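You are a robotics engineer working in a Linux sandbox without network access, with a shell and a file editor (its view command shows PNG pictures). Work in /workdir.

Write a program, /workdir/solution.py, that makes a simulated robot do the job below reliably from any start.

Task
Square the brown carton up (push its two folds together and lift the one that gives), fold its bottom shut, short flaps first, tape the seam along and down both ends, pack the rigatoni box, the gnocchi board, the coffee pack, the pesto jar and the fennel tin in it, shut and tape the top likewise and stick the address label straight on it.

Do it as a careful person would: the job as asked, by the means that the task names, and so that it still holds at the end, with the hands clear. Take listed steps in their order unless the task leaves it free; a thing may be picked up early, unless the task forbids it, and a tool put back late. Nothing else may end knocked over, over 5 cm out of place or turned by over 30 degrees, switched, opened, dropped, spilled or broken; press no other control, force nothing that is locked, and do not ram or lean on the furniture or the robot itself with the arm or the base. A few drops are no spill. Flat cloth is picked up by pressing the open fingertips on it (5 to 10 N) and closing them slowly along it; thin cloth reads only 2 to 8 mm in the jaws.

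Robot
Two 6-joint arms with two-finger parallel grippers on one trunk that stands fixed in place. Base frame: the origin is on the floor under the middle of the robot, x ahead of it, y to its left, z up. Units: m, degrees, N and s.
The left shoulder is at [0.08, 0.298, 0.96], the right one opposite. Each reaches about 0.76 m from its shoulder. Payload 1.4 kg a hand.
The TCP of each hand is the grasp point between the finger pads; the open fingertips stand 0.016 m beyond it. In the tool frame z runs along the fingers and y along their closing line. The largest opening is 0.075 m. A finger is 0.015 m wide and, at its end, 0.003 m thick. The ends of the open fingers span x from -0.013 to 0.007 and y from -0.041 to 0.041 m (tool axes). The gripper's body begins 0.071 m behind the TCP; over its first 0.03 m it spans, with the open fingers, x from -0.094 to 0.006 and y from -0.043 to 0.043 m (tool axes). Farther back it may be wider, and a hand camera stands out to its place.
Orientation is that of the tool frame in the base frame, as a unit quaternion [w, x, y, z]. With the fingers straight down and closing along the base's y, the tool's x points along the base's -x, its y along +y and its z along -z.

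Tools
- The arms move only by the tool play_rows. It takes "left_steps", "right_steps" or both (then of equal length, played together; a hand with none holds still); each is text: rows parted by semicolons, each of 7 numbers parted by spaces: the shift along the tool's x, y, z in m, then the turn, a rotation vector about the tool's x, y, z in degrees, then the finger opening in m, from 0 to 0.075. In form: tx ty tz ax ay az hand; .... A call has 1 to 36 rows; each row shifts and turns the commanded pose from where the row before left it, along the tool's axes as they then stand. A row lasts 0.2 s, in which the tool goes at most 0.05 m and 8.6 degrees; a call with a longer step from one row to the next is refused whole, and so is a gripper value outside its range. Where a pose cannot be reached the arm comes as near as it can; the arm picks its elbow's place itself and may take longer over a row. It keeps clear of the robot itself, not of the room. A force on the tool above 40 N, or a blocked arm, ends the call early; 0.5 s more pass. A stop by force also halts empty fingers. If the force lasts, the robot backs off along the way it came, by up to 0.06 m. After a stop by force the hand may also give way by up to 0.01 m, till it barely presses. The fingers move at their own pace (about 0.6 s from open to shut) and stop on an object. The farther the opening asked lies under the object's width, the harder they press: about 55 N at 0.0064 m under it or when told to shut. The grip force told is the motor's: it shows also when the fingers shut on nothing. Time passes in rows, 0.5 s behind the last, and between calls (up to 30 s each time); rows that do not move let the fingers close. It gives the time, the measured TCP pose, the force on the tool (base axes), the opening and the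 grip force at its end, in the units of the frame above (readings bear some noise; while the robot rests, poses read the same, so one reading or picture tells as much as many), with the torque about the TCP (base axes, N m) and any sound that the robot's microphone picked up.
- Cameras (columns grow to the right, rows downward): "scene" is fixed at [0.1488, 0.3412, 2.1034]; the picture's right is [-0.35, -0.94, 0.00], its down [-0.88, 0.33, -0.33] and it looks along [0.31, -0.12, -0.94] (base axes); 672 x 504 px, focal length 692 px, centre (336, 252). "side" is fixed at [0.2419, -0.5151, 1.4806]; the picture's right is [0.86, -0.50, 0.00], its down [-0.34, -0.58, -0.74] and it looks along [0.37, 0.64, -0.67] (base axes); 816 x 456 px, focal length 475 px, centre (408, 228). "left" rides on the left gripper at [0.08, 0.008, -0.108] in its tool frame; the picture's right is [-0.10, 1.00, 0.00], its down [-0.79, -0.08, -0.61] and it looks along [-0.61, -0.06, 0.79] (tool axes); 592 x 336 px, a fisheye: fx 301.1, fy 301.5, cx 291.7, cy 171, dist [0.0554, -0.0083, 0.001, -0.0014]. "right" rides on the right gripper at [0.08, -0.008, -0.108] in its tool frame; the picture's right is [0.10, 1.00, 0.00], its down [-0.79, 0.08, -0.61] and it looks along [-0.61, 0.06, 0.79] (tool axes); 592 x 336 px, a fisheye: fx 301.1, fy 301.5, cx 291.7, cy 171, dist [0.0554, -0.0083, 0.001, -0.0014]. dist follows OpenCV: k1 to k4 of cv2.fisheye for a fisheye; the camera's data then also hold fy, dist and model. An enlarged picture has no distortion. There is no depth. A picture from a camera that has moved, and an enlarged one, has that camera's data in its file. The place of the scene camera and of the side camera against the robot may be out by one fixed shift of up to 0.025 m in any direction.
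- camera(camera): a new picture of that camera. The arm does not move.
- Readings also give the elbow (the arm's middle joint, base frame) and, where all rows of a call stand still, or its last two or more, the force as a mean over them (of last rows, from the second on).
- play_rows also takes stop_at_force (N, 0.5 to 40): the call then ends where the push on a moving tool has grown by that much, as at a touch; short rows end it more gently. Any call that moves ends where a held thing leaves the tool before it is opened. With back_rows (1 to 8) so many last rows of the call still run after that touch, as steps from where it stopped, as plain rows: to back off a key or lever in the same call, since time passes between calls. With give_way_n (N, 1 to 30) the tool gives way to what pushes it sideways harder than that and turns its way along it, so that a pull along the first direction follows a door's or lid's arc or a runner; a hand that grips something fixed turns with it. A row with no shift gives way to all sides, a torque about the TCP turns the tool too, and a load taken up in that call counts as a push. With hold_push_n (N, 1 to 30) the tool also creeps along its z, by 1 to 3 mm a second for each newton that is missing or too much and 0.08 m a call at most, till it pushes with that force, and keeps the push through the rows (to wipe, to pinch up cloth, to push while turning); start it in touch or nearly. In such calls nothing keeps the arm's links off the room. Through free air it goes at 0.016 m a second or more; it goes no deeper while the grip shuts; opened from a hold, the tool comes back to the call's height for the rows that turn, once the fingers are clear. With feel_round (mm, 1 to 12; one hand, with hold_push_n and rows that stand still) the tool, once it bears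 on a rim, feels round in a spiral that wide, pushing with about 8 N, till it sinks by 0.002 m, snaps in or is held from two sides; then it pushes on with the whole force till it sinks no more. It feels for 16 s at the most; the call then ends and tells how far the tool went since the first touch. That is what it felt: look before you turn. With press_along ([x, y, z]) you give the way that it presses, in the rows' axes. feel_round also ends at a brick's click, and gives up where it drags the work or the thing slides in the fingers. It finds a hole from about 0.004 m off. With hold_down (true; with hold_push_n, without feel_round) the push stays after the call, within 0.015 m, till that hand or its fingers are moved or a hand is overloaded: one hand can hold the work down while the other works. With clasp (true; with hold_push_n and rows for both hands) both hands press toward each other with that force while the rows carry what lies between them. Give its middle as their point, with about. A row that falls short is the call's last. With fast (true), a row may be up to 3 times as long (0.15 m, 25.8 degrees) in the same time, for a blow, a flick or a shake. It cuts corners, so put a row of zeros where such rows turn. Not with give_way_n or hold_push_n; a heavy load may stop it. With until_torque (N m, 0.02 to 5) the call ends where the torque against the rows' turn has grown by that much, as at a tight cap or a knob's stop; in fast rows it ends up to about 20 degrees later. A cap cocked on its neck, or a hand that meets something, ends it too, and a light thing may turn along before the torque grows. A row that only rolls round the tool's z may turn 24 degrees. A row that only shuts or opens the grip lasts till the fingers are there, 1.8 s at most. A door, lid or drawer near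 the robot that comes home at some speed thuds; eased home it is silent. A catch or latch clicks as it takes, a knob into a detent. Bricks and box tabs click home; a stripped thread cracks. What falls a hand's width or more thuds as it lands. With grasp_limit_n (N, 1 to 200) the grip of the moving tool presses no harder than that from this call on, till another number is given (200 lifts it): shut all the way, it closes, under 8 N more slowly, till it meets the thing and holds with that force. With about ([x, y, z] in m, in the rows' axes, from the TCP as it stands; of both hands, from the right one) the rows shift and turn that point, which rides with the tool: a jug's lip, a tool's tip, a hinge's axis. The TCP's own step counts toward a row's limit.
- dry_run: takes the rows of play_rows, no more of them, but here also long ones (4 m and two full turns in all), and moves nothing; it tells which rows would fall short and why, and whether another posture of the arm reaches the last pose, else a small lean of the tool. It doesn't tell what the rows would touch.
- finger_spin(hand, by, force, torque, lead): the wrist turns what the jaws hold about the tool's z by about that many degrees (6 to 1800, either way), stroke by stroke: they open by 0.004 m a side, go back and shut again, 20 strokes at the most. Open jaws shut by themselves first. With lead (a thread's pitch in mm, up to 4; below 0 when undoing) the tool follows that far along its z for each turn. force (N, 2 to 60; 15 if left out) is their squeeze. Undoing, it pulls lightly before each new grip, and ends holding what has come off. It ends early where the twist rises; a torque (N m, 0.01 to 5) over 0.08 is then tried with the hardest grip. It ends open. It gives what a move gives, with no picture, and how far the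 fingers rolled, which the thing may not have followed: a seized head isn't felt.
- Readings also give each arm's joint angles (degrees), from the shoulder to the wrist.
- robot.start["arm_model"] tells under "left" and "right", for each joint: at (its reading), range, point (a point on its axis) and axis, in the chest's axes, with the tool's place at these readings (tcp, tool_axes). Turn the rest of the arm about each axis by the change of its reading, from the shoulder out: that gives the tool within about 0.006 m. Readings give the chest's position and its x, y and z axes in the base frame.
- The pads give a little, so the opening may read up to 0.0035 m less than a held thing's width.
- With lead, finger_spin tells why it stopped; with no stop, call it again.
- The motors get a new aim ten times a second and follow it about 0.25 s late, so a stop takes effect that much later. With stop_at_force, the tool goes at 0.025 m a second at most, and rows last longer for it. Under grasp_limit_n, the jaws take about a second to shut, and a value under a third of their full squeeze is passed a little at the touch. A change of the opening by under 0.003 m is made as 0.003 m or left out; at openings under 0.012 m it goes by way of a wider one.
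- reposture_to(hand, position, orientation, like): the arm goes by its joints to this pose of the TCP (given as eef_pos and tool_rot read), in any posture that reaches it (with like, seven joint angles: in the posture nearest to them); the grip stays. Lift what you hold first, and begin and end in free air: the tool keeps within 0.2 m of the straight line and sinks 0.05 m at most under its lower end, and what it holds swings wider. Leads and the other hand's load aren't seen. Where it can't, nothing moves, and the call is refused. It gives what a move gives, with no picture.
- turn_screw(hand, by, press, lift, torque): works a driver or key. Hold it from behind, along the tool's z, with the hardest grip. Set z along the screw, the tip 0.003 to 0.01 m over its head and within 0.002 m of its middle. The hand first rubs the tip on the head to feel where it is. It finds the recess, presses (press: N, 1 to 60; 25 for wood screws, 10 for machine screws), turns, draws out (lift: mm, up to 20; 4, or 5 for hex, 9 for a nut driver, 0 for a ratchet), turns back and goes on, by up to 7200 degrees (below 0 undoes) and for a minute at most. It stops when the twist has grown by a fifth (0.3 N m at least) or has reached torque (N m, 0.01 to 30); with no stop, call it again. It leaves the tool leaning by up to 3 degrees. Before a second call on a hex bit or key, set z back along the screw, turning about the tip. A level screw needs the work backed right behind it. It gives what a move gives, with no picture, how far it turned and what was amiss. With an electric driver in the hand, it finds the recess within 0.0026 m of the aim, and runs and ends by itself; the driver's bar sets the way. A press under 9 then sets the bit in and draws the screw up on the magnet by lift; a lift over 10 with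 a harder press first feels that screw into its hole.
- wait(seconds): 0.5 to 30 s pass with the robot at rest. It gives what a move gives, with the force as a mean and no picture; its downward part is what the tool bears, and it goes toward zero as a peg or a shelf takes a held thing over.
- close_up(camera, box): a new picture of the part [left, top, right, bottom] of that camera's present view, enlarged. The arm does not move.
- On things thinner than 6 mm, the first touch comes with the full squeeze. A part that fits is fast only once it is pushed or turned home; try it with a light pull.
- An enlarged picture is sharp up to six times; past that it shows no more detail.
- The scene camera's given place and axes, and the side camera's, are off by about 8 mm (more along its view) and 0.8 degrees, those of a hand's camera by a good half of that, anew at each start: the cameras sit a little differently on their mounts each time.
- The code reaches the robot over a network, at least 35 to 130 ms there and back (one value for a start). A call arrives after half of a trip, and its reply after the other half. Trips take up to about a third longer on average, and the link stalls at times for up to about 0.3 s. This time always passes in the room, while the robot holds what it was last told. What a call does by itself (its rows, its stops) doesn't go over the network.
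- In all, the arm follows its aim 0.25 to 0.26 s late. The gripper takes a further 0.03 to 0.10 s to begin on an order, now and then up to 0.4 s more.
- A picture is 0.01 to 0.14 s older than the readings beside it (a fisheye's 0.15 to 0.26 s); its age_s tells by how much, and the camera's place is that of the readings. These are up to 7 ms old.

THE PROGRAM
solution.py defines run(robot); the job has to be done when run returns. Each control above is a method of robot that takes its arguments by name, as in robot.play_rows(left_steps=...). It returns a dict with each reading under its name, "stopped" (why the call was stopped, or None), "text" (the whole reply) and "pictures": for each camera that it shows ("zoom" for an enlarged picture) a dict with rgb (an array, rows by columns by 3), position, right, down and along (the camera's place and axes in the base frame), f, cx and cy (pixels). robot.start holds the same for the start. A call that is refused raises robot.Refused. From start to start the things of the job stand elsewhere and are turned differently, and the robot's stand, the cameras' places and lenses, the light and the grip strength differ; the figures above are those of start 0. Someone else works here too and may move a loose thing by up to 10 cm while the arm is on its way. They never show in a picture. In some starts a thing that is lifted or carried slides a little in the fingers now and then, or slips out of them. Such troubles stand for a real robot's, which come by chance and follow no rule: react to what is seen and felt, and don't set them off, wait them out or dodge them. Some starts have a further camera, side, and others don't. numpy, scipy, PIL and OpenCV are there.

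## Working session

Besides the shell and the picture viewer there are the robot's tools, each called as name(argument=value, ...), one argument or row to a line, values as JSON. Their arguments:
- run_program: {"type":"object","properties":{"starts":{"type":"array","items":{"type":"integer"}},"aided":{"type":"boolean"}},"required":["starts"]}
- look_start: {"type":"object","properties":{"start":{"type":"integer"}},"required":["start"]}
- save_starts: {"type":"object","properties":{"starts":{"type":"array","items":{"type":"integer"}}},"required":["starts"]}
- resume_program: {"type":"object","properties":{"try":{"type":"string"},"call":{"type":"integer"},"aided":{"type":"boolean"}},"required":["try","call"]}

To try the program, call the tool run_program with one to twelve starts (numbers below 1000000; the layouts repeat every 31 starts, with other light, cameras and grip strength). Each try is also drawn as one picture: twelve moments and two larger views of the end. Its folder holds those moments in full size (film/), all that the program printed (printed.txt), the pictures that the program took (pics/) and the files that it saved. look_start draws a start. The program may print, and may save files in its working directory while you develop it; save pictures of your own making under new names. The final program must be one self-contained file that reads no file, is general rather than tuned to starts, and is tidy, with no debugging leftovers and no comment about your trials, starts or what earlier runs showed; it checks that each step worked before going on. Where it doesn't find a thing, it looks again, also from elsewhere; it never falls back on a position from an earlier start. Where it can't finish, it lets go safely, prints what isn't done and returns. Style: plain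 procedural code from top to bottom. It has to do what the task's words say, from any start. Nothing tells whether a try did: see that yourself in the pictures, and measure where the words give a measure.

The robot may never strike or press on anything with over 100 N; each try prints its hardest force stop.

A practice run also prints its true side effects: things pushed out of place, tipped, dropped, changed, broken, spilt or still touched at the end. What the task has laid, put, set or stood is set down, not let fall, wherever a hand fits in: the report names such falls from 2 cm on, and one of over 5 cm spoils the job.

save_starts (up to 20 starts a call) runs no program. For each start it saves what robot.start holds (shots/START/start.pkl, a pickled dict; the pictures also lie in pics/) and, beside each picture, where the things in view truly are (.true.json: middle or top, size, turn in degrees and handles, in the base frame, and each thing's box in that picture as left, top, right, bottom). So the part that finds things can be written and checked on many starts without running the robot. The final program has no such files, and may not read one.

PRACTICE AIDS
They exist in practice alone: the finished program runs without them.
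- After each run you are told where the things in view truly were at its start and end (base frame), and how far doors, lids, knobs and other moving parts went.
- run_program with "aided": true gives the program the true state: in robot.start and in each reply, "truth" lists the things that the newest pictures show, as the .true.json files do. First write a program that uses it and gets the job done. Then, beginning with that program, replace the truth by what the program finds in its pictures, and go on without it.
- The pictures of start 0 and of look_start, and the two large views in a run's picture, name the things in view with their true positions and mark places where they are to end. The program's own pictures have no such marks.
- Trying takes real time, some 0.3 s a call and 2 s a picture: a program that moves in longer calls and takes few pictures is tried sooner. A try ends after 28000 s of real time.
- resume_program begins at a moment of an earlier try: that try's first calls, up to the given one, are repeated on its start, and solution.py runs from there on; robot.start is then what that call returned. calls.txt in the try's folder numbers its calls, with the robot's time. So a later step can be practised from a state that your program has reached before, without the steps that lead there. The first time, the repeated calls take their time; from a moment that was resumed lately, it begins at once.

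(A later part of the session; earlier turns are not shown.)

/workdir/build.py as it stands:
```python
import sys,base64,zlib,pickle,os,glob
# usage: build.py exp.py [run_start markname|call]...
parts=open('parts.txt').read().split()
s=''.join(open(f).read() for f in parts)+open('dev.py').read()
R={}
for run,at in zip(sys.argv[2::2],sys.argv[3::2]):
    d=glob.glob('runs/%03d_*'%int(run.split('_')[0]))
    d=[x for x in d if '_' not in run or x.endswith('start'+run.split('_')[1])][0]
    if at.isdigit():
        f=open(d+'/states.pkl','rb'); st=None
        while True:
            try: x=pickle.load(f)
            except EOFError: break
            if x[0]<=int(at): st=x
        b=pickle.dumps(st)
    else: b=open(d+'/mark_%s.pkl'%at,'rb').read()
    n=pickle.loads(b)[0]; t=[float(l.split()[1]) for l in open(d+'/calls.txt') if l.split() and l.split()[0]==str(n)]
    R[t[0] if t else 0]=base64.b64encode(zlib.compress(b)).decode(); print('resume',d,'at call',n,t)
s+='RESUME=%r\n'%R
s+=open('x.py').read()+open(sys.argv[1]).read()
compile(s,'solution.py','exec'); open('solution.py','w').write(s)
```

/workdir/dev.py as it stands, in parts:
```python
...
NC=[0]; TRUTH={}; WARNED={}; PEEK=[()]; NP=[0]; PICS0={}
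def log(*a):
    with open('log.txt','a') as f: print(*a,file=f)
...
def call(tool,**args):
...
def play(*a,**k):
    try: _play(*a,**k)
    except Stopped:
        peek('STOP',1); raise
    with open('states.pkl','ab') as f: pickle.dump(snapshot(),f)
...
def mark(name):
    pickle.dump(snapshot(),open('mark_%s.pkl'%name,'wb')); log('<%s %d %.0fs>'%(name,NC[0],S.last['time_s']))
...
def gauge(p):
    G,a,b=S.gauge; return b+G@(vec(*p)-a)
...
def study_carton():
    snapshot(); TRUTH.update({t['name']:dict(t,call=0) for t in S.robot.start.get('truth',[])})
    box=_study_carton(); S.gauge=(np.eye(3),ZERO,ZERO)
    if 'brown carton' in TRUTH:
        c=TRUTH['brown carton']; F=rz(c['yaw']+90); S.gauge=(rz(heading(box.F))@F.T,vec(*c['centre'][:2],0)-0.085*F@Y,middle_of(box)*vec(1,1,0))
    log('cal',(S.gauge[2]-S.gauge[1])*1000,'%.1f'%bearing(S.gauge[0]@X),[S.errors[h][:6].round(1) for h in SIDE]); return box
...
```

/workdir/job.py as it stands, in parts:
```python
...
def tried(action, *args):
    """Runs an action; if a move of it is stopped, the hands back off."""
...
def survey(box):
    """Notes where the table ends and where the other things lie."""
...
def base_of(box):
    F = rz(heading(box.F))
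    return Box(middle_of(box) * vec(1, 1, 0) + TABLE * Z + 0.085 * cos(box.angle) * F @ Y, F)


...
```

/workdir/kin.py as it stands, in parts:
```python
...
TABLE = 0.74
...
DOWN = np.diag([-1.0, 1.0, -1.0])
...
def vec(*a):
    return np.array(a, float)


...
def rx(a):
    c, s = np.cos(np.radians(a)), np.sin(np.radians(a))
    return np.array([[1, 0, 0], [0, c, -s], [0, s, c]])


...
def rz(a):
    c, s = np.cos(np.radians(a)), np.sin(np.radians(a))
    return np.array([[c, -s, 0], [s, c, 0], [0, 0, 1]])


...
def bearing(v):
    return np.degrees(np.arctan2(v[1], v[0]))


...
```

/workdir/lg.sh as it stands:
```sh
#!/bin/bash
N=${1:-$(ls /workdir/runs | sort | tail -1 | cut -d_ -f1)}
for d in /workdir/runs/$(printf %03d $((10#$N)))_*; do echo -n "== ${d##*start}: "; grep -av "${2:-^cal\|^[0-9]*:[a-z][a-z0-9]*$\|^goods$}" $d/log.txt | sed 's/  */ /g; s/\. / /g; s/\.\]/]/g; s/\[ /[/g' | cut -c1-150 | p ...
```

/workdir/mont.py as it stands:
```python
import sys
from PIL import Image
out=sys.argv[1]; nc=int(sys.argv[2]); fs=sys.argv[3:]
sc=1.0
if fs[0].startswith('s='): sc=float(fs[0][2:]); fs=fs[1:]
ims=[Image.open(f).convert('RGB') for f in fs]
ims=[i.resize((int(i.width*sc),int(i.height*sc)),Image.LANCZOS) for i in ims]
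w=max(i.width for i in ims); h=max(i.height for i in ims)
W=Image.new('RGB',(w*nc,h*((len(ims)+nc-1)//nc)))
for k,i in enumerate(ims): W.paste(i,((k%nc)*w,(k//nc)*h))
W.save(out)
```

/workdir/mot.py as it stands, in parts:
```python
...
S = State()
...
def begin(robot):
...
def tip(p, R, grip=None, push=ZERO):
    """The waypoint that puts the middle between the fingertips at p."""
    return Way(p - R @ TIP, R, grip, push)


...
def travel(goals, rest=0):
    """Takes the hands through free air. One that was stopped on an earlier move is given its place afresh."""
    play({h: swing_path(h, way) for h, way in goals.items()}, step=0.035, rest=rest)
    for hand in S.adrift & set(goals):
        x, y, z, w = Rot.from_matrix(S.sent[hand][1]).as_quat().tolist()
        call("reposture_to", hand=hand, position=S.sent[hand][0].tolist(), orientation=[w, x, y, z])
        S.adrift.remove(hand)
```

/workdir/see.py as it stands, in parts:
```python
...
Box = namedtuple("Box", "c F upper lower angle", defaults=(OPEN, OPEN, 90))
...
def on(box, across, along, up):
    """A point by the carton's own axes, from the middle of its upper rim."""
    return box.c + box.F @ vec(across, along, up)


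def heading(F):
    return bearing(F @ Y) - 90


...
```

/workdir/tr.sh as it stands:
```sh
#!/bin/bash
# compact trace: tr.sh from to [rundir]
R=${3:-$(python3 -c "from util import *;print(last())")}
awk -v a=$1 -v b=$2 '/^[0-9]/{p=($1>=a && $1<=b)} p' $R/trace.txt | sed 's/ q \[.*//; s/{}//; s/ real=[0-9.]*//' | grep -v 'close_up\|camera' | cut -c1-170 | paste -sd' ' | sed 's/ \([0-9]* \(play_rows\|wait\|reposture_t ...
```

```bash
cd /workdir && for n in 0 5 14 3; do echo "== $n"; ./tr.sh 53 56 runs/054_start$n | cut -c1-230; grep -a "^L\|^!!" runs/054_start$n/log.txt | head -4 | cut -c1-100; done; echo; ./tr.sh 55 58 runs/055_start28 | cut -c1-230; ls runs/054_start0 | head -30 | paste -sd' '
```

```text
== 0
53 t=77.5 l cmd [0.509 0.184 0.741] err [2 2 -2] rot [1 -0 -0] ff [0 0 -8] F [3 0 6] w 0.0000
54 t=81.1 l cmd [0.509 0.182 0.741] err [-1 -11 -0] rot [-3 0 -0] ff [-0 -30 -10] F [-4 23 2] w 0.0000 r cmd [0.507 -0.241 0.75 ] err [-3 17 -0] rot [4 1 -0] ff [0 30 -0] F [-2 -24 -1] w 0.0000
55 t=82.7 l cmd [0.509 0.182 0.741] err [-1 -11 -0] rot [-3 0 -0] ff [-0 -30 -10] F [-4 23 3] w 0.0000 r cmd [0.507 -0.24 0.764] err [-5 16 -1] rot [5 2 -1] ff [0 30 -2] F [5 -24 -0] w 0.0000
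56 t=87.5 l cmd [0.509 0.182 0.741] err [2 10 -1] rot [2 -0 -1] ff [-0 -6 -1] F [7 9 2] w 0.0000 r cmd [0.51 -0.121 0.897] err [-21 -54 11] rot [-11 0 2] ff [0 7 -4] F [6 -18 10] w 0.0000
LOC 61 [ 0.509 -0.022] h -1 off [1. 4.] [ 2. -0.  0.  0.  0.] sup 0.85 err [-0. -1. 25.] 0 | rw=2
LOC 73 None | 
== 5
53 t=77.2 l cmd [0.379 0.089 0.741] err [-1 8 -4] rot [2 0 -0] ff [0 0 -8] F [-5 2 5] w 0.0000
54 t=80.8 l cmd [0.379 0.087 0.741] err [-5 -3 -0] rot [-0 1 0] ff [5 -30 -10] F [-5 21 -2] w 0.0000 r cmd [0.444 -0.331 0.75 ] err [0 22 -3] rot [6 -0 -0] ff [-5 30 -0] F [6 -20 -0] w 0.0000
55 t=82.4 l cmd [0.379 0.087 0.741] err [-5 -2 -0] rot [-0 1 0] ff [5 -30 -10] F [-5 21 -3] w 0.0000 r cmd [0.444 -0.331 0.764] err [-0 22 -3] rot [6 0 -0] ff [-5 30 -2] F [7 -19 -2] w 0.0000
56 t=87.4 l cmd [0.379 0.087 0.741] err [-9 14 -2] rot [3 2 -1] ff [1 -6 -1] F [1 9 1] w 0.0000 r cmd [0.429 -0.213 0.897] err [-2 -50 17] rot [-13 1 3] ff [-1 7 -4] F [0 -24 9] w 0.0000
LOC 61 [ 0.408 -0.113] h 9 off [-3.  4.] [ 2.  0. -0.  0. -0.] sup 0.94 err [ 1.  0. 25.] 0 | rw=2
!! 69 heard: thud
LOC 73 None | 
== 14
53 t=75.0 l cmd [0.456 0.167 0.741] err [-2 6 -3] rot [1 0 -0] ff [0 0 -8] F [-4 1 7] w 0.0000
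54 t=78.6 l cmd [0.456 0.165 0.741] err [-2 -5 -1] rot [-1 0 -0] ff [3 -30 -10] F [-7 22 1] w 0.0000 r cmd [0.495 -0.256 0.75 ] err [-3 20 -0] rot [5 1 -0] ff [-3 30 -0] F [1 -22 -2] w 0.0000
55 t=80.2 l cmd [0.456 0.165 0.741] err [-2 -6 -1] rot [-1 0 -0] ff [3 -30 -10] F [-4 23 0] w 0.0000 r cmd [0.495 -0.255 0.764] err [-3 20 -2] rot [5 1 -0] ff [-3 30 -2] F [10 -20 -1] w 0.0000
56 t=85.0 l cmd [0.456 0.165 0.741] err [-3 12 -2] rot [3 1 -1] ff [1 -6 -1] F [-4 11 2] w 0.0000 r cmd [0.487 -0.137 0.897] err [-10 -52 15] rot [-12 2 2] ff [-1 7 -4] F [-3 -24 7] w 0.0000
LOC 61 [ 0.475 -0.037] h 5 off [-0.  5.] [ 3.  0. -0.  0. -0.] sup 0.58 err [ 0. -0. 25.] 1 | rw=2
!! 69 heard: thud, thud
LOC 73 None | rw=2
== 3
53 t=73.5 l cmd [0.505 0.114 0.741] err [1 6 -3] rot [1 -0 -0] ff [0 0 -8] F [-1 2 5] w 0.0000
54 t=77.1 l cmd [0.505 0.112 0.741] err [-2 -8 -2] rot [-2 0 -0] ff [-5 -30 -10] F [-4 25 4] w 0.0000 r cmd [0.434 -0.305 0.75 ] err [1 20 1] rot [6 0 -0] ff [5 30 -0] F [2 -22 -2] w 0.0000
55 t=78.7 l cmd [0.505 0.112 0.741] err [-2 -8 -1] rot [-2 0 -0] ff [-5 -30 -10] F [-4 25 4] w 0.0000 r cmd [0.434 -0.304 0.764] err [-2 22 1] rot [7 1 -1] ff [5 30 -2] F [0 -21 -0] w 0.0000
56 t=83.7 l cmd [0.505 0.112 0.741] err [0 1 -1] rot [-0 -0 -0] ff [-1 -6 -1] F [9 4 -1] w 0.0000 r cmd [0.456 -0.188 0.897] err [-7 1 3] rot [1 1 0] ff [1 7 -4] F [-6 -8 6] w 0.0000
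LOC 61 [ 0.472 -0.087] h -10 off [2. 5.] [19. -0.  0. -0. -0.] sup 0.75 err [-0. -1.  1.] -0 | rw=19
LOC 73 [ 0.47  -0.094] h -10 off [-2. -4.] [92. -0. -0. -0. -0.] sup 0.72 err [ 1.  1. -1.] -1 | rw=
LOC 84 [ 0.418 -0.038] h 2 off [-2.  2.] [87.  0. -2.  1. -1.] sup 0.67 err [-1.  2.  0.] -0 | rw=87
LOC 124 [ 0.427 -0.04 ] h -0 off [10. -3.] [89. 56. 54. 88. 90.] sup 0.76 err [-0.  2.  0.] -1 | bbf

55 t=79.6 l cmd [0.308 0.149 0.741] err [-4 7 -3] rot [2 0 -0] ff [0 0 -8] F [-2 2 5] w 0.0000
56 t=84.0 l cmd [0.309 0.148 0.741] err [-5 -2 3] rot [-0 2 1] ff [17 -34 -10] F [-14 23 -2] w 0.0000 r cmd [0.501 -0.229 0.75 ] err [-3 28 -4] rot [8 1 -0] ff [-17 34 -1] F [15 -24 -0] w 0.0000
57 t=85.7 l cmd [0.309 0.148 0.741] err [-5 -2 3] rot [-0 2 1] ff [17 -34 -10] F [-14 23 -3] w 0.0000 r cmd [0.501 -0.229 0.764] err [-3 28 -4] rot [8 1 -0] ff [-17 34 -2] F [18 -24 -0] w 0.0000
58 t=91.1 l cmd [0.309 0.148 0.741] err [-12 5 -1] rot [1 3 -0] ff [3 -6 -1] F [-7 7 0] w 0.0000 r cmd [0.449 -0.122 0.897] err [-2 3 1] rot [1 1 1] ff [-3 6 -4] F [2 -5 8] w 0.0000
calls.txt film film.png loc_061.pkl loc_073.pkl log.txt mark_crease.pkl mark_survey.pkl pics printed.txt solution.py states.pkl trace.txt
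```

```bash
cd /workdir && export OMP_NUM_THREADS=1 OPENBLAS_NUM_THREADS=1 && cat > g1.py <<'E'
def wall_angle():
    call('camera',camera='scene')
    v=[(t['now'] if 'back' not in n else 180-t['now']) for n,t in TRUTH.items() if n.endswith('wall') and t['call']==NC[0]]
    return max(v) if v else -1
def true_base(base):
    for n,off in (('brown carton',0),('brown carton left wall',0.035),('brown carton back wall',-0.17),('brown carton right wall',-0.205)):
        if TRUTH.get(n,{}).get('call')==NC[0]:
            yaw=TRUTH['brown carton']['yaw']+90+bearing(S.gauge[0]@X) if TRUTH.get('brown carton',{}).get('call')==NC[0] else heading(base.F)
            c=gauge(TRUTH[n]['centre'])-off*rz(yaw)@Y
            return Box(vec(c[0],c[1],TABLE),rz(yaw))
    return base
def trial(base,gl,gr,roll):
    F=base.F
    def L(n,off=0,up=0): return tip(on(base,0,0.127+off,0.001+up),F@rx(-gl)@DOWN,0,F@vec(0,-n,-min(n,10)))
    def R(n,off=0,up=0,down=0): return tip(on(base,0,-0.298-0.007*bool(roll)-off,0.002+up),F@rx(gr)@DOWN@rz(roll),0,F@vec(0,n,-down))
    travel({'left':L(0,0.004,0.03),'right':R(0,0.008,0.03)})
    play({'left':[L(0,0.004,0.004),L(0,0.002)._replace(push=-8*Z)],'right':[R(0,0.008,0.004),R(0,0.006,0,4)]},step=0.008)
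    play({'left':[L(8),L(12),L(12)],'right':[R(8,0,0,3),R(12),R(12,0,0.018)]},step=0.008,rest=1)
    out=[]
    for n in (12,17,22,27,31):
        play({'left':[L(n)],'right':[R(n,0,0.018)]},step=0.01,rest=1)
        a=wall_angle(); z=max([t['centre'][2] for k,t in TRUTH.items() if k.endswith(('right wall','back wall')) and t['call']==NC[0]] or [0])
        out.append('%d:%.1f'%(n,a))
        if a>4: break
    log((gl,gr,roll),*out,'z%.0f'%(1000*(z-0.752)))
    play({'left':[L(10),L(6),L(0,0.006,0.005),L(0,0.006,0.03)],'right':[R(10,0,0.015),R(6),R(0,0.01),R(0,0.01,0.03)]},step=0.012)
def main(robot):
    begin(robot); box=study_carton(); survey(box); S.box=box; mark('s0')
    base=base_of(box)
    for v in ((17,0,0),(30,0,0),(42,0,0),(5,0,0),(30,-15,0),(30,9,0),(30,22,0),(30,0,90),(30,20,90),(30,32,90),(30,44,90),(17,0,0)):
        tried(trial,base,*v)
        wall_angle(); base=true_base(base)
E
python3 build.py g1.py
```

```text
(no output)
```

run_program(
  starts=[0,5,14,3],
  aided=true,
)

```text
start 0: the program ran to its end; ended at 266 s after 228 calls; force stops 0; side effects: none; picture: runs/056_start0/film.png
truly, at the start (base frame, m): brown carton middle [0.51, 0.055, 0.742], turned -90.0 degrees; rigatoni box middle [0.392, 0.335, 0.761], turned -127.0 degrees; brown carton inside top [0.46, 0.055, 0.828], turned -90.0 degrees; gnocchi board middle [0.677, 0.38, 0.748], turned -179.0 degrees; coffee pack middle [0.508, 0.471, 0.76], turned 57.0 degrees; pesto jar middle [0.547, 0.235, 0.766], turned -143.0 degrees; fennel tin middle [0.698, 0.462, 0.76], turned 166.0 degrees; address label middle [0.735, -0.2, 0.815], turned -90.0 degrees; brown carton front bottom flap middle [0.411, 0.055, 0.742], turned to 0.0 degrees (shut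 90.0, open 0.0); brown carton back bottom flap middle [0.411, -0.115, 0.752], turned to 0.0 degrees (shut 90.0, open 0.0); brown carton left bottom flap middle [0.415, 0.09, 0.749], turned to 0.0 degrees (shut 90.0, open 0.0); brown carton right bottom flap middle [0.415, -0.15, 0.745], turned to -0.0 degrees (shut 90.0, open 0.0); brown carton back wall middle [0.51, -0.115, 0.752], turned to 178.0 degrees (shut 90.0, open 0.0); brown carton left wall middle [0.51, 0.09, 0.749], turned to 2.0 degrees (shut 90.0, open 0.0); brown carton right wall middle [0.51, -0.15, 0.745], turned to 2.0 degrees (shut 90.0, open 0.0); brown carton front top flap middle [0.609, 0.055, 0.742], turned to 0.0 degrees (shut 90.0, open 0.0)
truly, at the end (base frame, m): brown carton middle [0.584, 0.371, 0.742], turned -105.0 degrees; rigatoni box middle [0.382, 0.345, 0.761], turned -122.0 degrees; brown carton inside top [0.536, 0.384, 0.828], turned -105.0 degrees; gnocchi board middle [0.707, 0.489, 0.748], turned 163.0 degrees; coffee pack middle [0.521, 0.552, 0.76], turned 75.0 degrees; pesto jar middle [0.595, 0.518, 0.766], turned -168.0 degrees; fennel tin middle [0.721, 0.539, 0.76], turned 174.0 degrees; address label middle [0.735, -0.2, 0.815], turned -90.0 degrees; brown carton left wall middle [0.593, 0.405, 0.749], turned to 2.0 degrees (shut 90.0, open 0.0); brown carton left bottom flap middle [0.501, 0.429, 0.748], turned to 0.2 degrees (shut 90.0, open 0.0); brown carton front bottom flap middle [0.488, 0.396, 0.742], turned to 0.0 degrees (shut 90.0, open 0.0); brown carton left top flap middle [0.685, 0.382, 0.748], turned to 0.2 degrees (shut 90.0, open 0.0); brown carton front top flap middle [0.68, 0.347, 0.742], turned to 0.0 degrees (shut 90.0, open 0.0); brown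 carton right wall middle [0.533, 0.173, 0.745], turned to 2.0 degrees (shut 90.0, open 0.0); brown carton right top flap middle [0.624, 0.149, 0.745], turned to -0.0 degrees (shut 90.0, open 0.0); brown carton right bottom flap middle [0.441, 0.197, 0.745], turned to 0.0 degrees (shut 90.0, open 0.0)
truly, parts that move: brown carton front bottom flap turns from 90 (shut) to 0 (open) degrees: 0 at the start, 0 to 0.1 on the way, 0 at the end; brown carton back bottom flap turns from 90 (shut) to 0 (open) degrees: 0 at the start, 0 to 0.1 on the way, 0.1 at the end; brown carton left bottom flap turns from 90 (shut) to 0 (open) degrees: 0 at the start, 0 to 0.2 on the way, 0.2 at the end; brown carton right bottom flap turns from 90 (shut) to 0 (open) degrees: -0 at the start, -0 to -0 on the way, 0 at the end; brown carton back wall turns from 90 (shut) to 0 (open) degrees: 178 at the start, 170 to 178 on the way, 178 at the end; brown carton left wall turns from 90 (shut) to 0 (open) degrees: 2 at the start, 2 to 10 on the way, 2 at the end; brown carton right wall turns from 90 (shut) to 0 (open) degrees: 2 at the start, 2 to 10 on the way, 2 at the end; brown carton front top flap turns from 90 (shut) to 0 (open) degrees: 0 at the start, 0 to 0.2 on the way, 0 at the end

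start 5: the program ran to its end; ended at 134 s after 117 calls; force stops 0; side effects: none; picture: runs/056_start5/film.png
truly, at the start (base frame, m): brown carton middle [0.411, -0.04, 0.742], turned -81.0 degrees; rigatoni box middle [0.316, 0.289, 0.761], turned 110.0 degrees; brown carton inside top [0.362, -0.048, 0.828], turned -81.0 degrees; gnocchi board middle [0.551, 0.234, 0.748], turned 78.0 degrees; coffee pack middle [0.479, 0.403, 0.76], turned 135.0 degrees; pesto jar middle [0.35, 0.148, 0.766], turned -111.0 degrees; fennel tin middle [0.453, 0.223, 0.76], turned -18.0 degrees; address label middle [0.717, -0.269, 0.815], turned -60.0 degrees; brown carton front bottom flap middle [0.313, -0.055, 0.742], turned to 0.0 degrees (shut 90.0, open 0.0); brown carton left bottom flap middle [0.312, -0.02, 0.749], turned to 0.0 degrees (shut 90.0, open 0.0); brown carton back bottom flap middle [0.339, -0.223, 0.752], turned to 0.0 degrees (shut 90.0, open 0.0); brown carton left wall middle [0.405, -0.005, 0.749], turned to 2.0 degrees (shut 90.0, open 0.0); brown carton back wall middle [0.437, -0.208, 0.752], turned to 178.0 degrees (shut 90.0, open 0.0); brown carton front top flap middle [0.508, -0.025, 0.742], turned to 0.0 degrees (shut 90.0, open 0.0); brown carton left top flap middle [0.499, 0.009, 0.749], turned to 0.0 degrees (shut 90.0, open 0.0); brown carton back top flap middle [0.534, -0.193, 0.752], turned to 0.0 degrees (shut 90.0, open 0.0)
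truly, at the end (base frame, m): rigatoni box middle [0.316, 0.289, 0.761], turned 110.0 degrees; brown carton inside top [0.362, -0.048, 0.828], turned -81.0 degrees; gnocchi board middle [0.551, 0.234, 0.748], turned 78.0 degrees; coffee pack middle [0.479, 0.403, 0.76], turned 135.0 degrees; pesto jar middle [0.35, 0.148, 0.766], turned -111.0 degrees; fennel tin middle [0.453, 0.223, 0.76], turned -18.0 degrees; address label middle [0.717, -0.269, 0.815], turned -60.0 degrees; brown carton left bottom flap middle [0.312, -0.02, 0.749], turned to 0.0 degrees (shut 90.0, open 0.0); brown carton left wall middle [0.405, -0.005, 0.749], turned to 2.0 degrees (shut 90.0, open 0.0); brown carton front bottom flap middle [0.313, -0.055, 0.742], turned to 0.0 degrees (shut 90.0, open 0.0); brown carton left top flap middle [0.499, 0.009, 0.749], turned to 0.0 degrees (shut 90.0, open 0.0)
truly, parts that move: brown carton front bottom flap turns from 90 (shut) to 0 (open) degrees: 0 at the start, 0 to 0 on the way, 0 at the end; brown carton left bottom flap turns from 90 (shut) to 0 (open) degrees: 0 at the start, 0 to 0 on the way, 0 at the end; brown carton back bottom flap turns from 90 (shut) to 0 (open) degrees: 0 at the start, 0 to 0 on the way, 0 at the end; brown carton left wall turns from 90 (shut) to 0 (open) degrees: 2 at the start, 2 to 2 on the way, 2 at the end; brown carton back wall turns from 90 (shut) to 0 (open) degrees: 178 at the start, 178 to 178 on the way, 178 at the end; brown carton front top flap turns from 90 (shut) to 0 (open) degrees: 0 at the start, 0 to 0 on the way, 0 at the end; brown carton left top flap turns from 90 (shut) to 0 (open) degrees: 0 at the start, 0 to 0 on the way, 0 at the end; brown carton back top flap turns from 90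 (shut) to 0 (open) degrees: 0 at the start, 0 to 0 on the way, 0 at the end
Stopped: out of reach
Stopped: out of reach
Stopped: out of reach
Stopped: out of reach
Stopped: out of reach
Stopped: out of reach
Stopped: out of reach
Stopped: out of reach
Stopped: out of reach
Stopped: out of reach
Stopped: out of reach
Stopped: out of reach

start 14: the program ran to its end; ended at 136 s after 119 calls; force stops 0; side effects: none; picture: runs/056_start14/film.png
truly, at the start (base frame, m): brown carton middle [0.474, 0.041, 0.742], turned -84.0 degrees; rigatoni box middle [0.462, 0.321, 0.761], turned -91.0 degrees; brown carton inside top [0.425, 0.036, 0.828], turned -84.0 degrees; gnocchi board middle [0.69, 0.194, 0.748], turned -21.0 degrees; coffee pack middle [0.657, 0.316, 0.76], turned -80.0 degrees; pesto jar middle [0.467, 0.461, 0.766], turned -75.0 degrees; fennel tin middle [0.559, 0.473, 0.76], turned 50.0 degrees; address label middle [0.818, -0.253, 0.815], turned -104.0 degrees; brown carton front bottom flap middle [0.376, 0.032, 0.742], turned to 0.0 degrees (shut 90.0, open 0.0); brown carton left bottom flap middle [0.376, 0.067, 0.749], turned to 0.0 degrees (shut 90.0, open 0.0); brown carton back bottom flap middle [0.392, -0.138, 0.752], turned to 0.0 degrees (shut 90.0, open 0.0); brown carton right bottom flap middle [0.4, -0.172, 0.745], turned to -0.0 degrees (shut 90.0, open 0.0); brown carton left wall middle [0.471, 0.076, 0.749], turned to 2.0 degrees (shut 90.0, open 0.0); brown carton back wall middle [0.491, -0.128, 0.752], turned to 178.0 degrees (shut 90.0, open 0.0); brown carton right wall middle [0.494, -0.163, 0.745], turned to 2.0 degrees (shut 90.0, open 0.0); brown carton left top flap middle [0.565,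 0.085, 0.749], turned to 0.0 degrees (shut 90.0, open 0.0)
truly, at the end (base frame, m): brown carton middle [0.474, 0.041, 0.742], turned -84.0 degrees; rigatoni box middle [0.462, 0.321, 0.761], turned -91.0 degrees; brown carton inside top [0.425, 0.036, 0.828], turned -84.0 degrees; gnocchi board middle [0.69, 0.194, 0.748], turned -21.0 degrees; coffee pack middle [0.657, 0.316, 0.76], turned -80.0 degrees; pesto jar middle [0.467, 0.461, 0.766], turned -75.0 degrees; fennel tin middle [0.559, 0.473, 0.76], turned 50.0 degrees; address label middle [0.818, -0.253, 0.815], turned -104.0 degrees; brown carton left bottom flap middle [0.376, 0.067, 0.749], turned to 0.0 degrees (shut 90.0, open 0.0); brown carton front bottom flap middle [0.376, 0.032, 0.742], turned to 0.0 degrees (shut 90.0, open 0.0); brown carton left wall middle [0.471, 0.076, 0.749], turned to 2.0 degrees (shut 90.0, open 0.0)
truly, parts that move: brown carton front bottom flap turns from 90 (shut) to 0 (open) degrees: 0 at the start, 0 to 0 on the way, 0 at the end; brown carton left bottom flap turns from 90 (shut) to 0 (open) degrees: 0 at the start, 0 to 0 on the way, 0 at the end; brown carton back bottom flap turns from 90 (shut) to 0 (open) degrees: 0 at the start, 0 to 0 on the way, 0 at the end; brown carton right bottom flap turns from 90 (shut) to 0 (open) degrees: -0 at the start, -0 to -0 on the way, -0 at the end; brown carton left wall turns from 90 (shut) to 0 (open) degrees: 2 at the start, 2 to 2 on the way, 2 at the end; brown carton back wall turns from 90 (shut) to 0 (open) degrees: 178 at the start, 178 to 178 on the way, 178 at the end; brown carton right wall turns from 90 (shut) to 0 (open) degrees: 2 at the start, 2 to 2 on the way, 2 at the end; brown carton left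 top flap turns from 90 (shut) to 0 (open) degrees: 0 at the start, 0 to 0 on the way, 0 at the end
Stopped: out of reach
Stopped: out of reach
Stopped: out of reach
Stopped: out of reach
Stopped: out of reach
Stopped: out of reach
Stopped: out of reach
Stopped: out of reach
Stopped: out of reach
Stopped: out of reach
Stopped: out of reach
Stopped: out of reach

start 3: the program ran to its end; ended at 139 s after 124 calls; force stops 0; side effects: none; picture: runs/056_start3/film.png
truly, at the start (base frame, m): rigatoni box middle [0.389, 0.36, 0.761], turned 102.0 degrees; brown carton inside top [0.446, -0.006, 0.828], turned -100.0 degrees; gnocchi board middle [0.657, 0.364, 0.748], turned 31.0 degrees; coffee pack middle [0.524, 0.454, 0.76], turned -57.0 degrees; pesto jar middle [0.6, 0.185, 0.766], turned -52.0 degrees; fennel tin middle [0.737, 0.151, 0.76], turned 175.0 degrees; address label middle [0.764, -0.175, 0.815], turned -126.0 degrees; brown carton back bottom flap middle [0.369, -0.165, 0.752], turned to 0.0 degrees (shut 90.0, open 0.0); brown carton front bottom flap middle [0.398, 0.002, 0.742], turned to 0.0 degrees (shut 90.0, open 0.0); brown carton left bottom flap middle [0.408, 0.036, 0.749], turned to 0.0 degrees (shut 90.0, open 0.0); brown carton right bottom flap middle [0.367, -0.201, 0.745], turned to -0.0 degrees (shut 90.0, open 0.0); brown carton back wall middle [0.467, -0.182, 0.752], turned to 178.0 degrees (shut 90.0, open 0.0); brown carton left wall middle [0.501, 0.02, 0.749], turned to 2.0 degrees (shut 90.0, open 0.0); brown carton right wall middle [0.461, -0.217, 0.745], turned to 2.0 degrees (shut 90.0, open 0.0); brown carton back top flap middle [0.564, -0.199, 0.752], turned to 0.0 degrees (shut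 90.0, open 0.0); brown carton front top flap middle [0.593, -0.031, 0.742], turned to 0.0 degrees (shut 90.0, open 0.0)
truly, at the end (base frame, m): brown carton middle [0.495, -0.015, 0.742], turned -100.0 degrees; rigatoni box middle [0.389, 0.36, 0.761], turned 102.0 degrees; brown carton inside top [0.446, -0.006, 0.828], turned -100.0 degrees; gnocchi board middle [0.657, 0.364, 0.748], turned 31.0 degrees; coffee pack middle [0.524, 0.454, 0.76], turned -57.0 degrees; pesto jar middle [0.6, 0.185, 0.766], turned -52.0 degrees; fennel tin middle [0.737, 0.151, 0.76], turned 175.0 degrees; address label middle [0.764, -0.175, 0.815], turned -126.0 degrees; brown carton right bottom flap middle [0.367, -0.201, 0.745], turned to -0.0 degrees (shut 90.0, open 0.0); brown carton back bottom flap middle [0.369, -0.165, 0.752], turned to 0.0 degrees (shut 90.0, open 0.0); brown carton right wall middle [0.461, -0.217, 0.745], turned to 2.0 degrees (shut 90.0, open 0.0); brown carton back wall middle [0.467, -0.182, 0.752], turned to 178.0 degrees (shut 90.0, open 0.0); brown carton front bottom flap middle [0.398, 0.002, 0.742], turned to 0.0 degrees (shut 90.0, open 0.0); brown carton right top flap middle [0.554, -0.233, 0.745], turned to -0.0 degrees (shut 90.0, open 0.0); red tape gun middle [0.539, -0.416, 0.769], turned 10.0 degrees; brown carton back top flap middle [0.564, -0.199, 0.752], turned to 0.0 degrees (shut 90.0, open 0.0)
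truly, parts that move: brown carton back bottom flap turns from 90 (shut) to 0 (open) degrees: 0 at the start, 0 to 0 on the way, 0 at the end; brown carton front bottom flap turns from 90 (shut) to 0 (open) degrees: 0 at the start, 0 to 0 on the way, 0 at the end; brown carton left bottom flap turns from 90 (shut) to 0 (open) degrees: 0 at the start, 0 to 0 on the way, 0 at the end; brown carton right bottom flap turns from 90 (shut) to 0 (open) degrees: -0 at the start, -0 to -0 on the way, -0 at the end; brown carton back wall turns from 90 (shut) to 0 (open) degrees: 178 at the start, 178 to 178 on the way, 178 at the end; brown carton left wall turns from 90 (shut) to 0 (open) degrees: 2 at the start, 2 to 2 on the way, 2 at the end; brown carton right wall turns from 90 (shut) to 0 (open) degrees: 2 at the start, 2 to 2 on the way, 2 at the end; brown carton back top flap turns from 90 (shut) to 0 (open) degrees: 0 at the start, 0 to 0 on the way, 0 at the end
Stopped: out of reach
Stopped: out of reach
Stopped: out of reach
Stopped: out of reach
Stopped: out of reach
Stopped: out of reach
Stopped: out of reach
Stopped: out of reach
Stopped: out of reach
Stopped: out of reach
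Stopped: out of reach
Stopped: out of reach
```

```bash
cd /workdir && ./lg.sh | cut -c1-900; ./tr.sh 170 195 runs/055_start28 | cut -c1-200
```

```text
== 0: gun 1.37 1.53; <s0 50 66s>; (17, 0, 0) 12:2.0 17:2.0 22:2.0 27:9.4 z21; (30, 0, 0) 12:2.0 17:2.0 22:2.1 27:2.1 31:2.1 z18; (42, 0, 0) 12:2.0 17:2.0 22:2.0 27:2.0 31:2.0 z0; (5, 0, 0) 12:2.0 17:2.0 22:2.0 27:2.1 31:10.0 z23; (30, -15, 0) 12:2.0 17:2.0 22:2.0 27:2.0 31:2.0 z0; (30, 9, 0) 12:2.0 17:2.0 22:2.0 27:2.0 31:2.0 z0; (30, 22, 0) 12:2.0 17:2.0 22:2.0 27:2.0 31:2.0 z0; (30, 0, 90) 12:2.0 17:2.0 22:2.0 27:2.0 31:2.0 z0; (30, 20, 90) 12:2.0 17:2.0 22:2.0 27:2.0 31:2.0 z0; (30, 32, 90) 12:2.0 17:2.0 22:2.0 27:2.0 31:2.0 z0; (30, 44, 90) 12:2.0 17:2.0 22:2.0 27:2.0 31:2.0 z0; (17, 0, 0) 12:2.0 17:2.0 22:2.0 27:2.0 31:2.0 z21; EASED left 209 trial [0.58 0.35 0.78] [-17 90 14 101 46 -27] 26deg 0mm; EASED right 200 trial [0.5 -0.01 0.76] [19 56 98 -1 53 130] 15deg 0mm; END 228 266.4
== 14: gun 1.43 1.32; <s0 50 64s>; !! 51 left hand out of reach, approached as far as the arm can: row 2 (row 2: the arm would meet the robot's body; s; 52:STOP rw=2; PRINT 52 Stopped: out of reach; !! 55 left hand out of reach, approached as far as the arm can: row 1 (row 1: the arm would meet the robot's body; s; 56:STOP rw=2; PRINT 56 Stopped: out of reach; !! 59 left hand out of reach, approached as far as the arm can: row 1 (row 1: the arm would meet the robot's body; s; 60:STOP rw=2; PRINT 60 Stopped: out of reach; !! 65 left hand out of reach, approached as far as the arm can: row 1 (row 1: the arm would meet the robot's body; s; 66:STOP rw=2; PRINT 66 Stopped: out of reach; !! 69 left hand out of reach, approached as far as the arm can: row 1 (row 1: the arm would meet the robot's body; s; 70:STOP rw=2; PRINT 70 Stopped: out of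 reach; !! 75 left hand out of reach, approached as f
== 3: gun 1.42 1.59; <s0 50 63s>; !! 51 right hand out of reach, approached as far as the arm can: row 3 (row 3: the arm would meet the robot's body; ; 52:STOP rw=2; PRINT 52 Stopped: out of reach; !! 55 right hand out of reach, approached as far as the arm can: row 1 (row 1: the arm would meet the robot's body; ; 56:STOP rw=2; PRINT 56 Stopped: out of reach; !! 59 right hand out of reach, approached as far as the arm can: row 1 (row 1: the arm would meet the robot's body; ; 60:STOP rw=2; PRINT 60 Stopped: out of reach; !! 65 right hand out of reach, approached as far as the arm can: row 1 (row 1: the arm would meet the robot's body; ; 66:STOP rw=2; PRINT 66 Stopped: out of reach; !! 71 right hand out of reach, approached as far as the arm can: row 1 (row 1: the arm would meet the robot's body; ; 72:STOP rw=2; PRINT 72 Stopped: out of reach; !! 77 right hand out of reach, approached as f
== 5: gun 1.69 1.23; <s0 50 67s>; !! 51 left hand out of reach, approached as far as the arm can: row 2 (row 2: the arm would meet the robot's body; s; 52:STOP rw=2; PRINT 52 Stopped: out of reach; !! 55 left hand out of reach, approached as far as the arm can: row 1 (row 1: the arm would meet the robot's body; s; 56:STOP rw=2; PRINT 56 Stopped: out of reach; !! 59 left hand out of reach, approached as far as the arm can: row 1 (row 1: the arm would meet the robot's body; s; 60:STOP rw=2; PRINT 60 Stopped: out of reach; !! 65 left hand out of reach, approached as far as the arm can: row 1 (row 1: the arm would meet the robot's body; s; 66:STOP rw=2; PRINT 66 Stopped: out of reach; !! 69 left hand out of reach, approached as far as the arm can: row 1 (row 1: the arm would meet the robot's body; s; 70:STOP rw=2; PRINT 70 Stopped: out of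 reach; !! 73 left hand out of reach, approached as fa
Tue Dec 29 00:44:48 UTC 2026
170 t=323.5 r cmd [0.506 -0.188 0.953] err [10 -5 3] rot [-0 -2 0] ff [-2 1 0] F [9 -5 2] w 0.0218  ['heard: rip, rip']
171 t=324.7 r cmd [0.504 -0.186 0.951] err [13 -24 -14] rot [-4 -2 -2] ff [0 0 -8] F [-5 0 -8] w 0.0218
172 t=326.2 r cmd [0.485 -0.171 0.939] err [34 -31 -12] rot [-5 -5 -1] ff [0 3 -8] F [10 -5 -1] w 0.0218  ['heard: rip']
173 t=328.0 r cmd [0.447 -0.139 0.951] err [68 -51 -5] rot [-10 -12 -3] ff [-1 3 -8] F [12 -7 -0] w 0.0219
174 t=329.6 r cmd [0.404 -0.104 0.945] err [99 -72 3] rot [-13 -17 -6] ff [-1 3 -8] F [14 -10 -1] w 0.0228
175 t=333.5 l cmd [0.457 0.116 1.017] err [-1 0 -1] rot [0 0 0] F [-5 -1 -3] w 0.0000
176 t=335.4 r cmd [0.385 -0.088 0.939] err [3 -14 -10] rot [-2 0 -1] ff [0 3 -8] F [0 -3 -8] w 0.0218
177 t=337.5 r cmd [0.366 -0.072 0.939] err [11 -18 -1] rot [-3 -2 -1] ff [-0 3 -8] F [8 -1 -1] w 0.0218
178 t=339.6 r cmd [0.348 -0.058 0.939] err [13 -12 9] rot [-2 -3 -1] ff [-1 3 -8] F [10 -5 -2] w 0.0219
179 t=341.2 r cmd [0.333 -0.045 0.948] err [17 -5 22] rot [1 -4 -2] ff [-2 2 -8] F [14 -2 5] w 0.0219
180 t=343.4 l cmd [0.457 -0.064 0.949] err [-1 -1 1] rot [-0 -0 -0] F [-3 1 2] w 0.0000
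181 t=345.7 l cmd [0.457 -0.064 0.941] err [-5 33 -59] rot [13 5 6] ff [0 0 -25] F [6 -2 -0] w 0.0000
182 t=349.5 r cmd [0.307 -0.024 0.926] err [31 -48 50] rot [-8 -9 -5] ff [0 0 -1] F [14 -3 7] w 0.0221  ['heard: snap']
183 t=351.1 l cmd [0.457 -0.064 0.941] err [-9 34 -60] rot [13 6 6] ff [-2 2 -25] F [-2 1 0] w 0.0000 r cmd [0.313 -0.029 0.925] err [22 -53 32] rot [-9 -7 -6] ff [5 -4 -1] F [3 2 -0] w 0.0218
184 t=353.0 r cmd [0.352 -0.061 0.917] err [11 -32 12] rot [-5 -3 -3] ff [6 -2 -2] F [2 5 -2] w 0.0218
185 t=354.2 r cmd [0.361 -0.068 0.897] err [12 -29 18] rot [-5 -3 -3] ff [6 -2 -2] F [0 2 -1] w 0.0218
186 t=355.2 r cmd [0.361 -0.068 0.883] err [17 -29 24] rot [-4 -5 -4] ff [6 -2 -2] F [0 -0 3] w 0.0218
187 t=358.3 r cmd [0.384 -0.087 0.881] err [12 -28 8] rot [-4 -3 -3] ff [3 -3 0] F [-0 2 -7] w 0.0218
188 t=359.7 r cmd [0.383 -0.086 0.879] err [6 -17 2] rot [-3 -1 -2] ff [2 -1 0] F [-1 1 -7] w 0.0218
189 t=361.1 r cmd [0.379 -0.084 0.877] err [3 -7 2] rot [-1 -0 -1] F [-1 -2 -5] w 0.0218
190 t=362.5 r cmd [0.375 -0.08 0.875] err [3 -6 2] rot [-1 -0 -1] F [-2 -1 -6] w 0.0218
191 t=364.1 r cmd [0.359 -0.067 0.867] err [17 -10 11] rot [-1 -3 -2] F [5 -1 -3] w 0.0218
192 t=366.0 r cmd [0.339 -0.051 0.862] err [34 -11 25] rot [-0 -6 -4] F [8 -0 -0] w 0.0218
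193 wait t=367.6 {'seconds': 1}
194 t=369.0 l cmd [0.457 -0.064 0.941] err [-11 34 -62] rot [14 6 6] ff [-2 2 -25] F [4 -2 -0] w 0.0150
195 t=371.7 l cmd [0.451 0.024 0.996] err [1 -0 -3] rot [1 -0 0] F [2 -2 -2] w 0.0150
```

```bash
cd /workdir && sed -n '/^def lay_tape/,/peek(.half/p' bak1/job.py | cut -c1-190; grep -an "rip" runs/054_start28/trace.txt | head -2 | cut -c1-60; grep -a "roller\|edge\|feel\|wall" runs/054_start28/log.txt runs/054_start3/log.txt | cut -c1-140; ./tr.sh 163 170 runs/055_start28 | cut -c1-200; grep -a -A3 "^54 " runs/055_start9/calls.txt | cut -c1-300
```

```text
def lay_tape(box):
    """Rolls the tape up the right wall, along the seam and down the left wall, and cuts it."""
    end, top = HALF_LONG + ROLLER, ROLLER + 0.0016
    play({"right": swing_path("right", gun_way(box, -0.09, top + 0.035, 90))}, step=0.03, swing=6)
    drop = feel("right", gun_way(box, -0.09, top + 0.012, 90), -Z)
    log('drop', drop)
    S.point["right"] = S.roller = S.roller + (0.012 - drop) * GUN_GRASP.T @ X
    play({"right": [gun_way(box, -0.09, top + 0.012, 90), gun_way(box, -end - 0.02, top + 0.01, 95),
                    gun_way(box, -end - 0.02, -0.058, 98)]}, step=0.015)
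    peek('ready')
    play({"right": [gun_way(box, -end, -0.058, 98), gun_way(box, -end, -0.058, 98, 8)]}, step=0.008, rest=1)
    S.into = box.F @ Y
    guide("right", [gun_way(box, roller_along(box), up, 98, 8) for up in (-0.05, -0.025, -0.008)], step=0.008)
    peek('wall')
    edge = roller_along(box)
    log('edge', edge + end)
    box = box._replace(c=on(box, 0, edge + end, 0))
    play({"right": [gun_way(box, -end, -0.004, 98, 3), gun_way(box, -end + 0.003, top, 98, 1.5),
                    gun_way(box, -end + 0.017, top + 0.002, 98, 2)]}, step=0.005)
    guide("right", [gun_way(box, along, top, 98, 0, 8) for along in (-end + 0.02, -0.09, -0.04, 0.015)], step=0.012)
    peek('half')
384:    !! None ['heard: rip']
387:    !! None ['heard: rip']
runs/054_start28/log.txt:edge 0.006538437497869226
runs/054_start28/log.txt:far wall -0.012487530617707646
runs/054_start28/log.txt:EASED right 76 swing_walls [ 0.48 -0.21  0.98] [  3.  62.  14. 107.  58. -30.] 23deg 0mm
runs/054_start3/log.txt:edge 0.010223803859786218
runs/054_start3/log.txt:far wall -0.013978872583772048
runs/054_start3/log.txt:EASED left 61 swing_walls [0.51 0.15 0.91] [12. 70. 14. 96. 73.  3.] 12deg 0mm
163 t=304.5 l cmd [0.355 -0.063 0.94 ] err [-3 1 -5] rot [0 0 -0] ff [0 0 -20] F [-3 3 21] w 0.0444
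164 t=312.3 r cmd [0.539 -0.215 0.981] err [-7 1 -2] rot [0 2 -0] F [-5 1 -8] w 0.0218
165 t=314.6 r cmd [0.539 -0.215 0.879] err [-5 -0 1] rot [0 1 -0] F [-8 3 -8] w 0.0218
166 t=317.0 r cmd [0.523 -0.202 0.879] err [-2 4 3] rot [1 0 0] ff [-6 5 0] F [8 -5 -4] w 0.0218
167 t=317.8 r cmd [0.52 -0.2 0.887] err [1 2 -1] rot [1 -0 0] ff [-6 5 -1] F [5 -4 -8] w 0.0218
168 t=319.1 r cmd [0.519 -0.199 0.909] err [1 2 4] rot [1 -0 0] ff [-7 4 0] F [-4 -2 -7] w 0.0218  ['heard: rip']
169 t=320.1 r cmd [0.519 -0.199 0.926] err [1 2 1] rot [1 -0 0] ff [-7 4 -1] F [-4 -3 -9] w 0.0218
170 t=323.5 r cmd [0.506 -0.188 0.953] err [10 -5 3] rot [-0 -2 0] ff [-2 1 0] F [9 -5 2] w 0.0218  ['heard: rip, rip']
54 83.3 s play_rows
55 83.4 s close_up
56 85.2 s wait
57 86.6 s play_rows
```

```bash
cd /workdir && for n in 28 3; do echo == $n; grep -a "^drop" runs/054_start$n/log.txt; k=$(awk '/^[0-9]/{c=$1} /heard: rip/{print c; exit}' runs/054_start$n/trace.txt); ./tr.sh $((k-2)) $((k+7)) runs/054_start$n | cut -c1-130; done; python3 mont.py v/m.png 2 s=0.8 runs/055_start28/p192_STOP.png runs/055_start28/film/*07* runs/055_start28/film/*08* runs/055_start28/film/*09* 2>&1 | tail -1; ls runs/055_start28/film runs/055_start28/*.png
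```

```text
== 28
drop 0.02133748523416379
180 t=337.9 r cmd [0.538 -0.215 0.879] err [-5 -0 0] rot [-0 1 0] F [-1 0 -3] w 0.0218
181 t=340.3 r cmd [0.523 -0.203 0.879] err [-2 5 2] rot [1 1 0] ff [-6 5 0] F [10 -6 -2] w 0.0218
182 t=341.6 r cmd [0.519 -0.2 0.887] err [1 3 0] rot [1 0 0] ff [-7 4 0] F [6 -5 -6] w 0.0218  ['heard: rip']
183 t=343.0 r cmd [0.519 -0.199 0.912] err [2 3 2] rot [1 -0 0] ff [-8 3 1] F [4 -4 -8] w 0.0218  ['heard: rip']
184 t=344.6 r cmd [0.518 -0.199 0.929] err [2 2 5] rot [1 -0 0] ff [-8 3 1] F [11 -6 -1] w 0.0218  ['heard: rip']
185 t=348.0 r cmd [0.505 -0.188 0.953] err [-19 10 3] rot [2 4 1] ff [-2 1 0] F [10 -2 0] w 0.0218  ['heard: rip']
186 t=349.1 r cmd [0.503 -0.186 0.951] err [-9 5 0] rot [1 2 0] ff [1 1 -8] F [6 -2 5] w 0.0218  ['heard: rip']
187 t=350.1 r cmd [0.484 -0.171 0.951] err [9 -5 -1] rot [-1 -1 -0] ff [2 1 -8] F [5 -3 7] w 0.0218
188 t=351.7 r cmd [0.446 -0.139 0.95 ] err [15 -6 0] rot [-1 -2 -0] ff [1 1 -8] F [6 -1 6] w 0.0218  ['heard: rip']
189 t=353.5 r cmd [0.403 -0.104 0.95 ] err [1 -0 -0] rot [0 0 0] ff [-1 1 -8] F [4 -2 4] w 0.0218  ['heard: rip, rip']
== 3
drop 0.0115600073878116
149 t=279.8 r cmd [0.491 -0.173 0.958] err [-4 -1 -2] rot [0 2 0] F [8 -0 1] w 0.0218
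150 t=280.8 r cmd [0.491 -0.173 0.953] err [-3 -0 -1] rot [1 1 0] F [4 -1 -0] w 0.0218
151 t=281.7 r cmd [0.491 -0.173 0.948] err [1 2 3] rot [1 0 1] F [5 -1 3] w 0.0218  ['heard: rip']
152 t=285.1 r cmd [0.541 -0.213 0.879] err [-3 -0 -4] rot [0 1 -0] F [9 -2 -1] w 0.0218  ['heard: snap']
153 t=287.7 r cmd [0.525 -0.2 0.879] err [-3 6 3] rot [1 1 0] ff [-6 5 0] F [8 -4 -3] w 0.0218
154 t=288.7 r cmd [0.52 -0.196 0.887] err [1 3 0] rot [1 1 0] ff [-7 4 -0] F [4 -5 -7] w 0.0218  ['heard: rip']
155 t=290.1 r cmd [0.519 -0.195 0.912] err [0 3 1] rot [1 0 0] ff [-8 3 1] F [1 -4 -8] w 0.0218  ['heard: rip']
156 t=291.2 r cmd [0.518 -0.194 0.929] err [0 2 1] rot [1 0 0] ff [-8 3 1] F [-5 -3 -10] w 0.0218  ['heard: rip']
157 t=294.4 r cmd [0.504 -0.183 0.953] err [-19 10 1] rot [2 4 1] ff [-2 1 0] F [9 -2 0] w 0.0218
158 t=295.4 r cmd [0.502 -0.181 0.951] err [-10 5 -0] rot [1 2 0] ff [1 1 -8] F [-2 0 -1] w 0.0218  ['heard: rip']
FileNotFoundError: [Errno 2] No such file or directory: 'runs/055_start28/p192_STOP.png'
runs/055_start28/film.png
runs/055_start28/p091_hang.png

runs/055_start28/film:
00_0s.png
01_22s.png
02_49s.png
03_67s.png
04_91s.png
05_121s.png
06_157s.png
07_196s.png
08_247s.png
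09_275s.png
10_350s.png
11_430s.png
```

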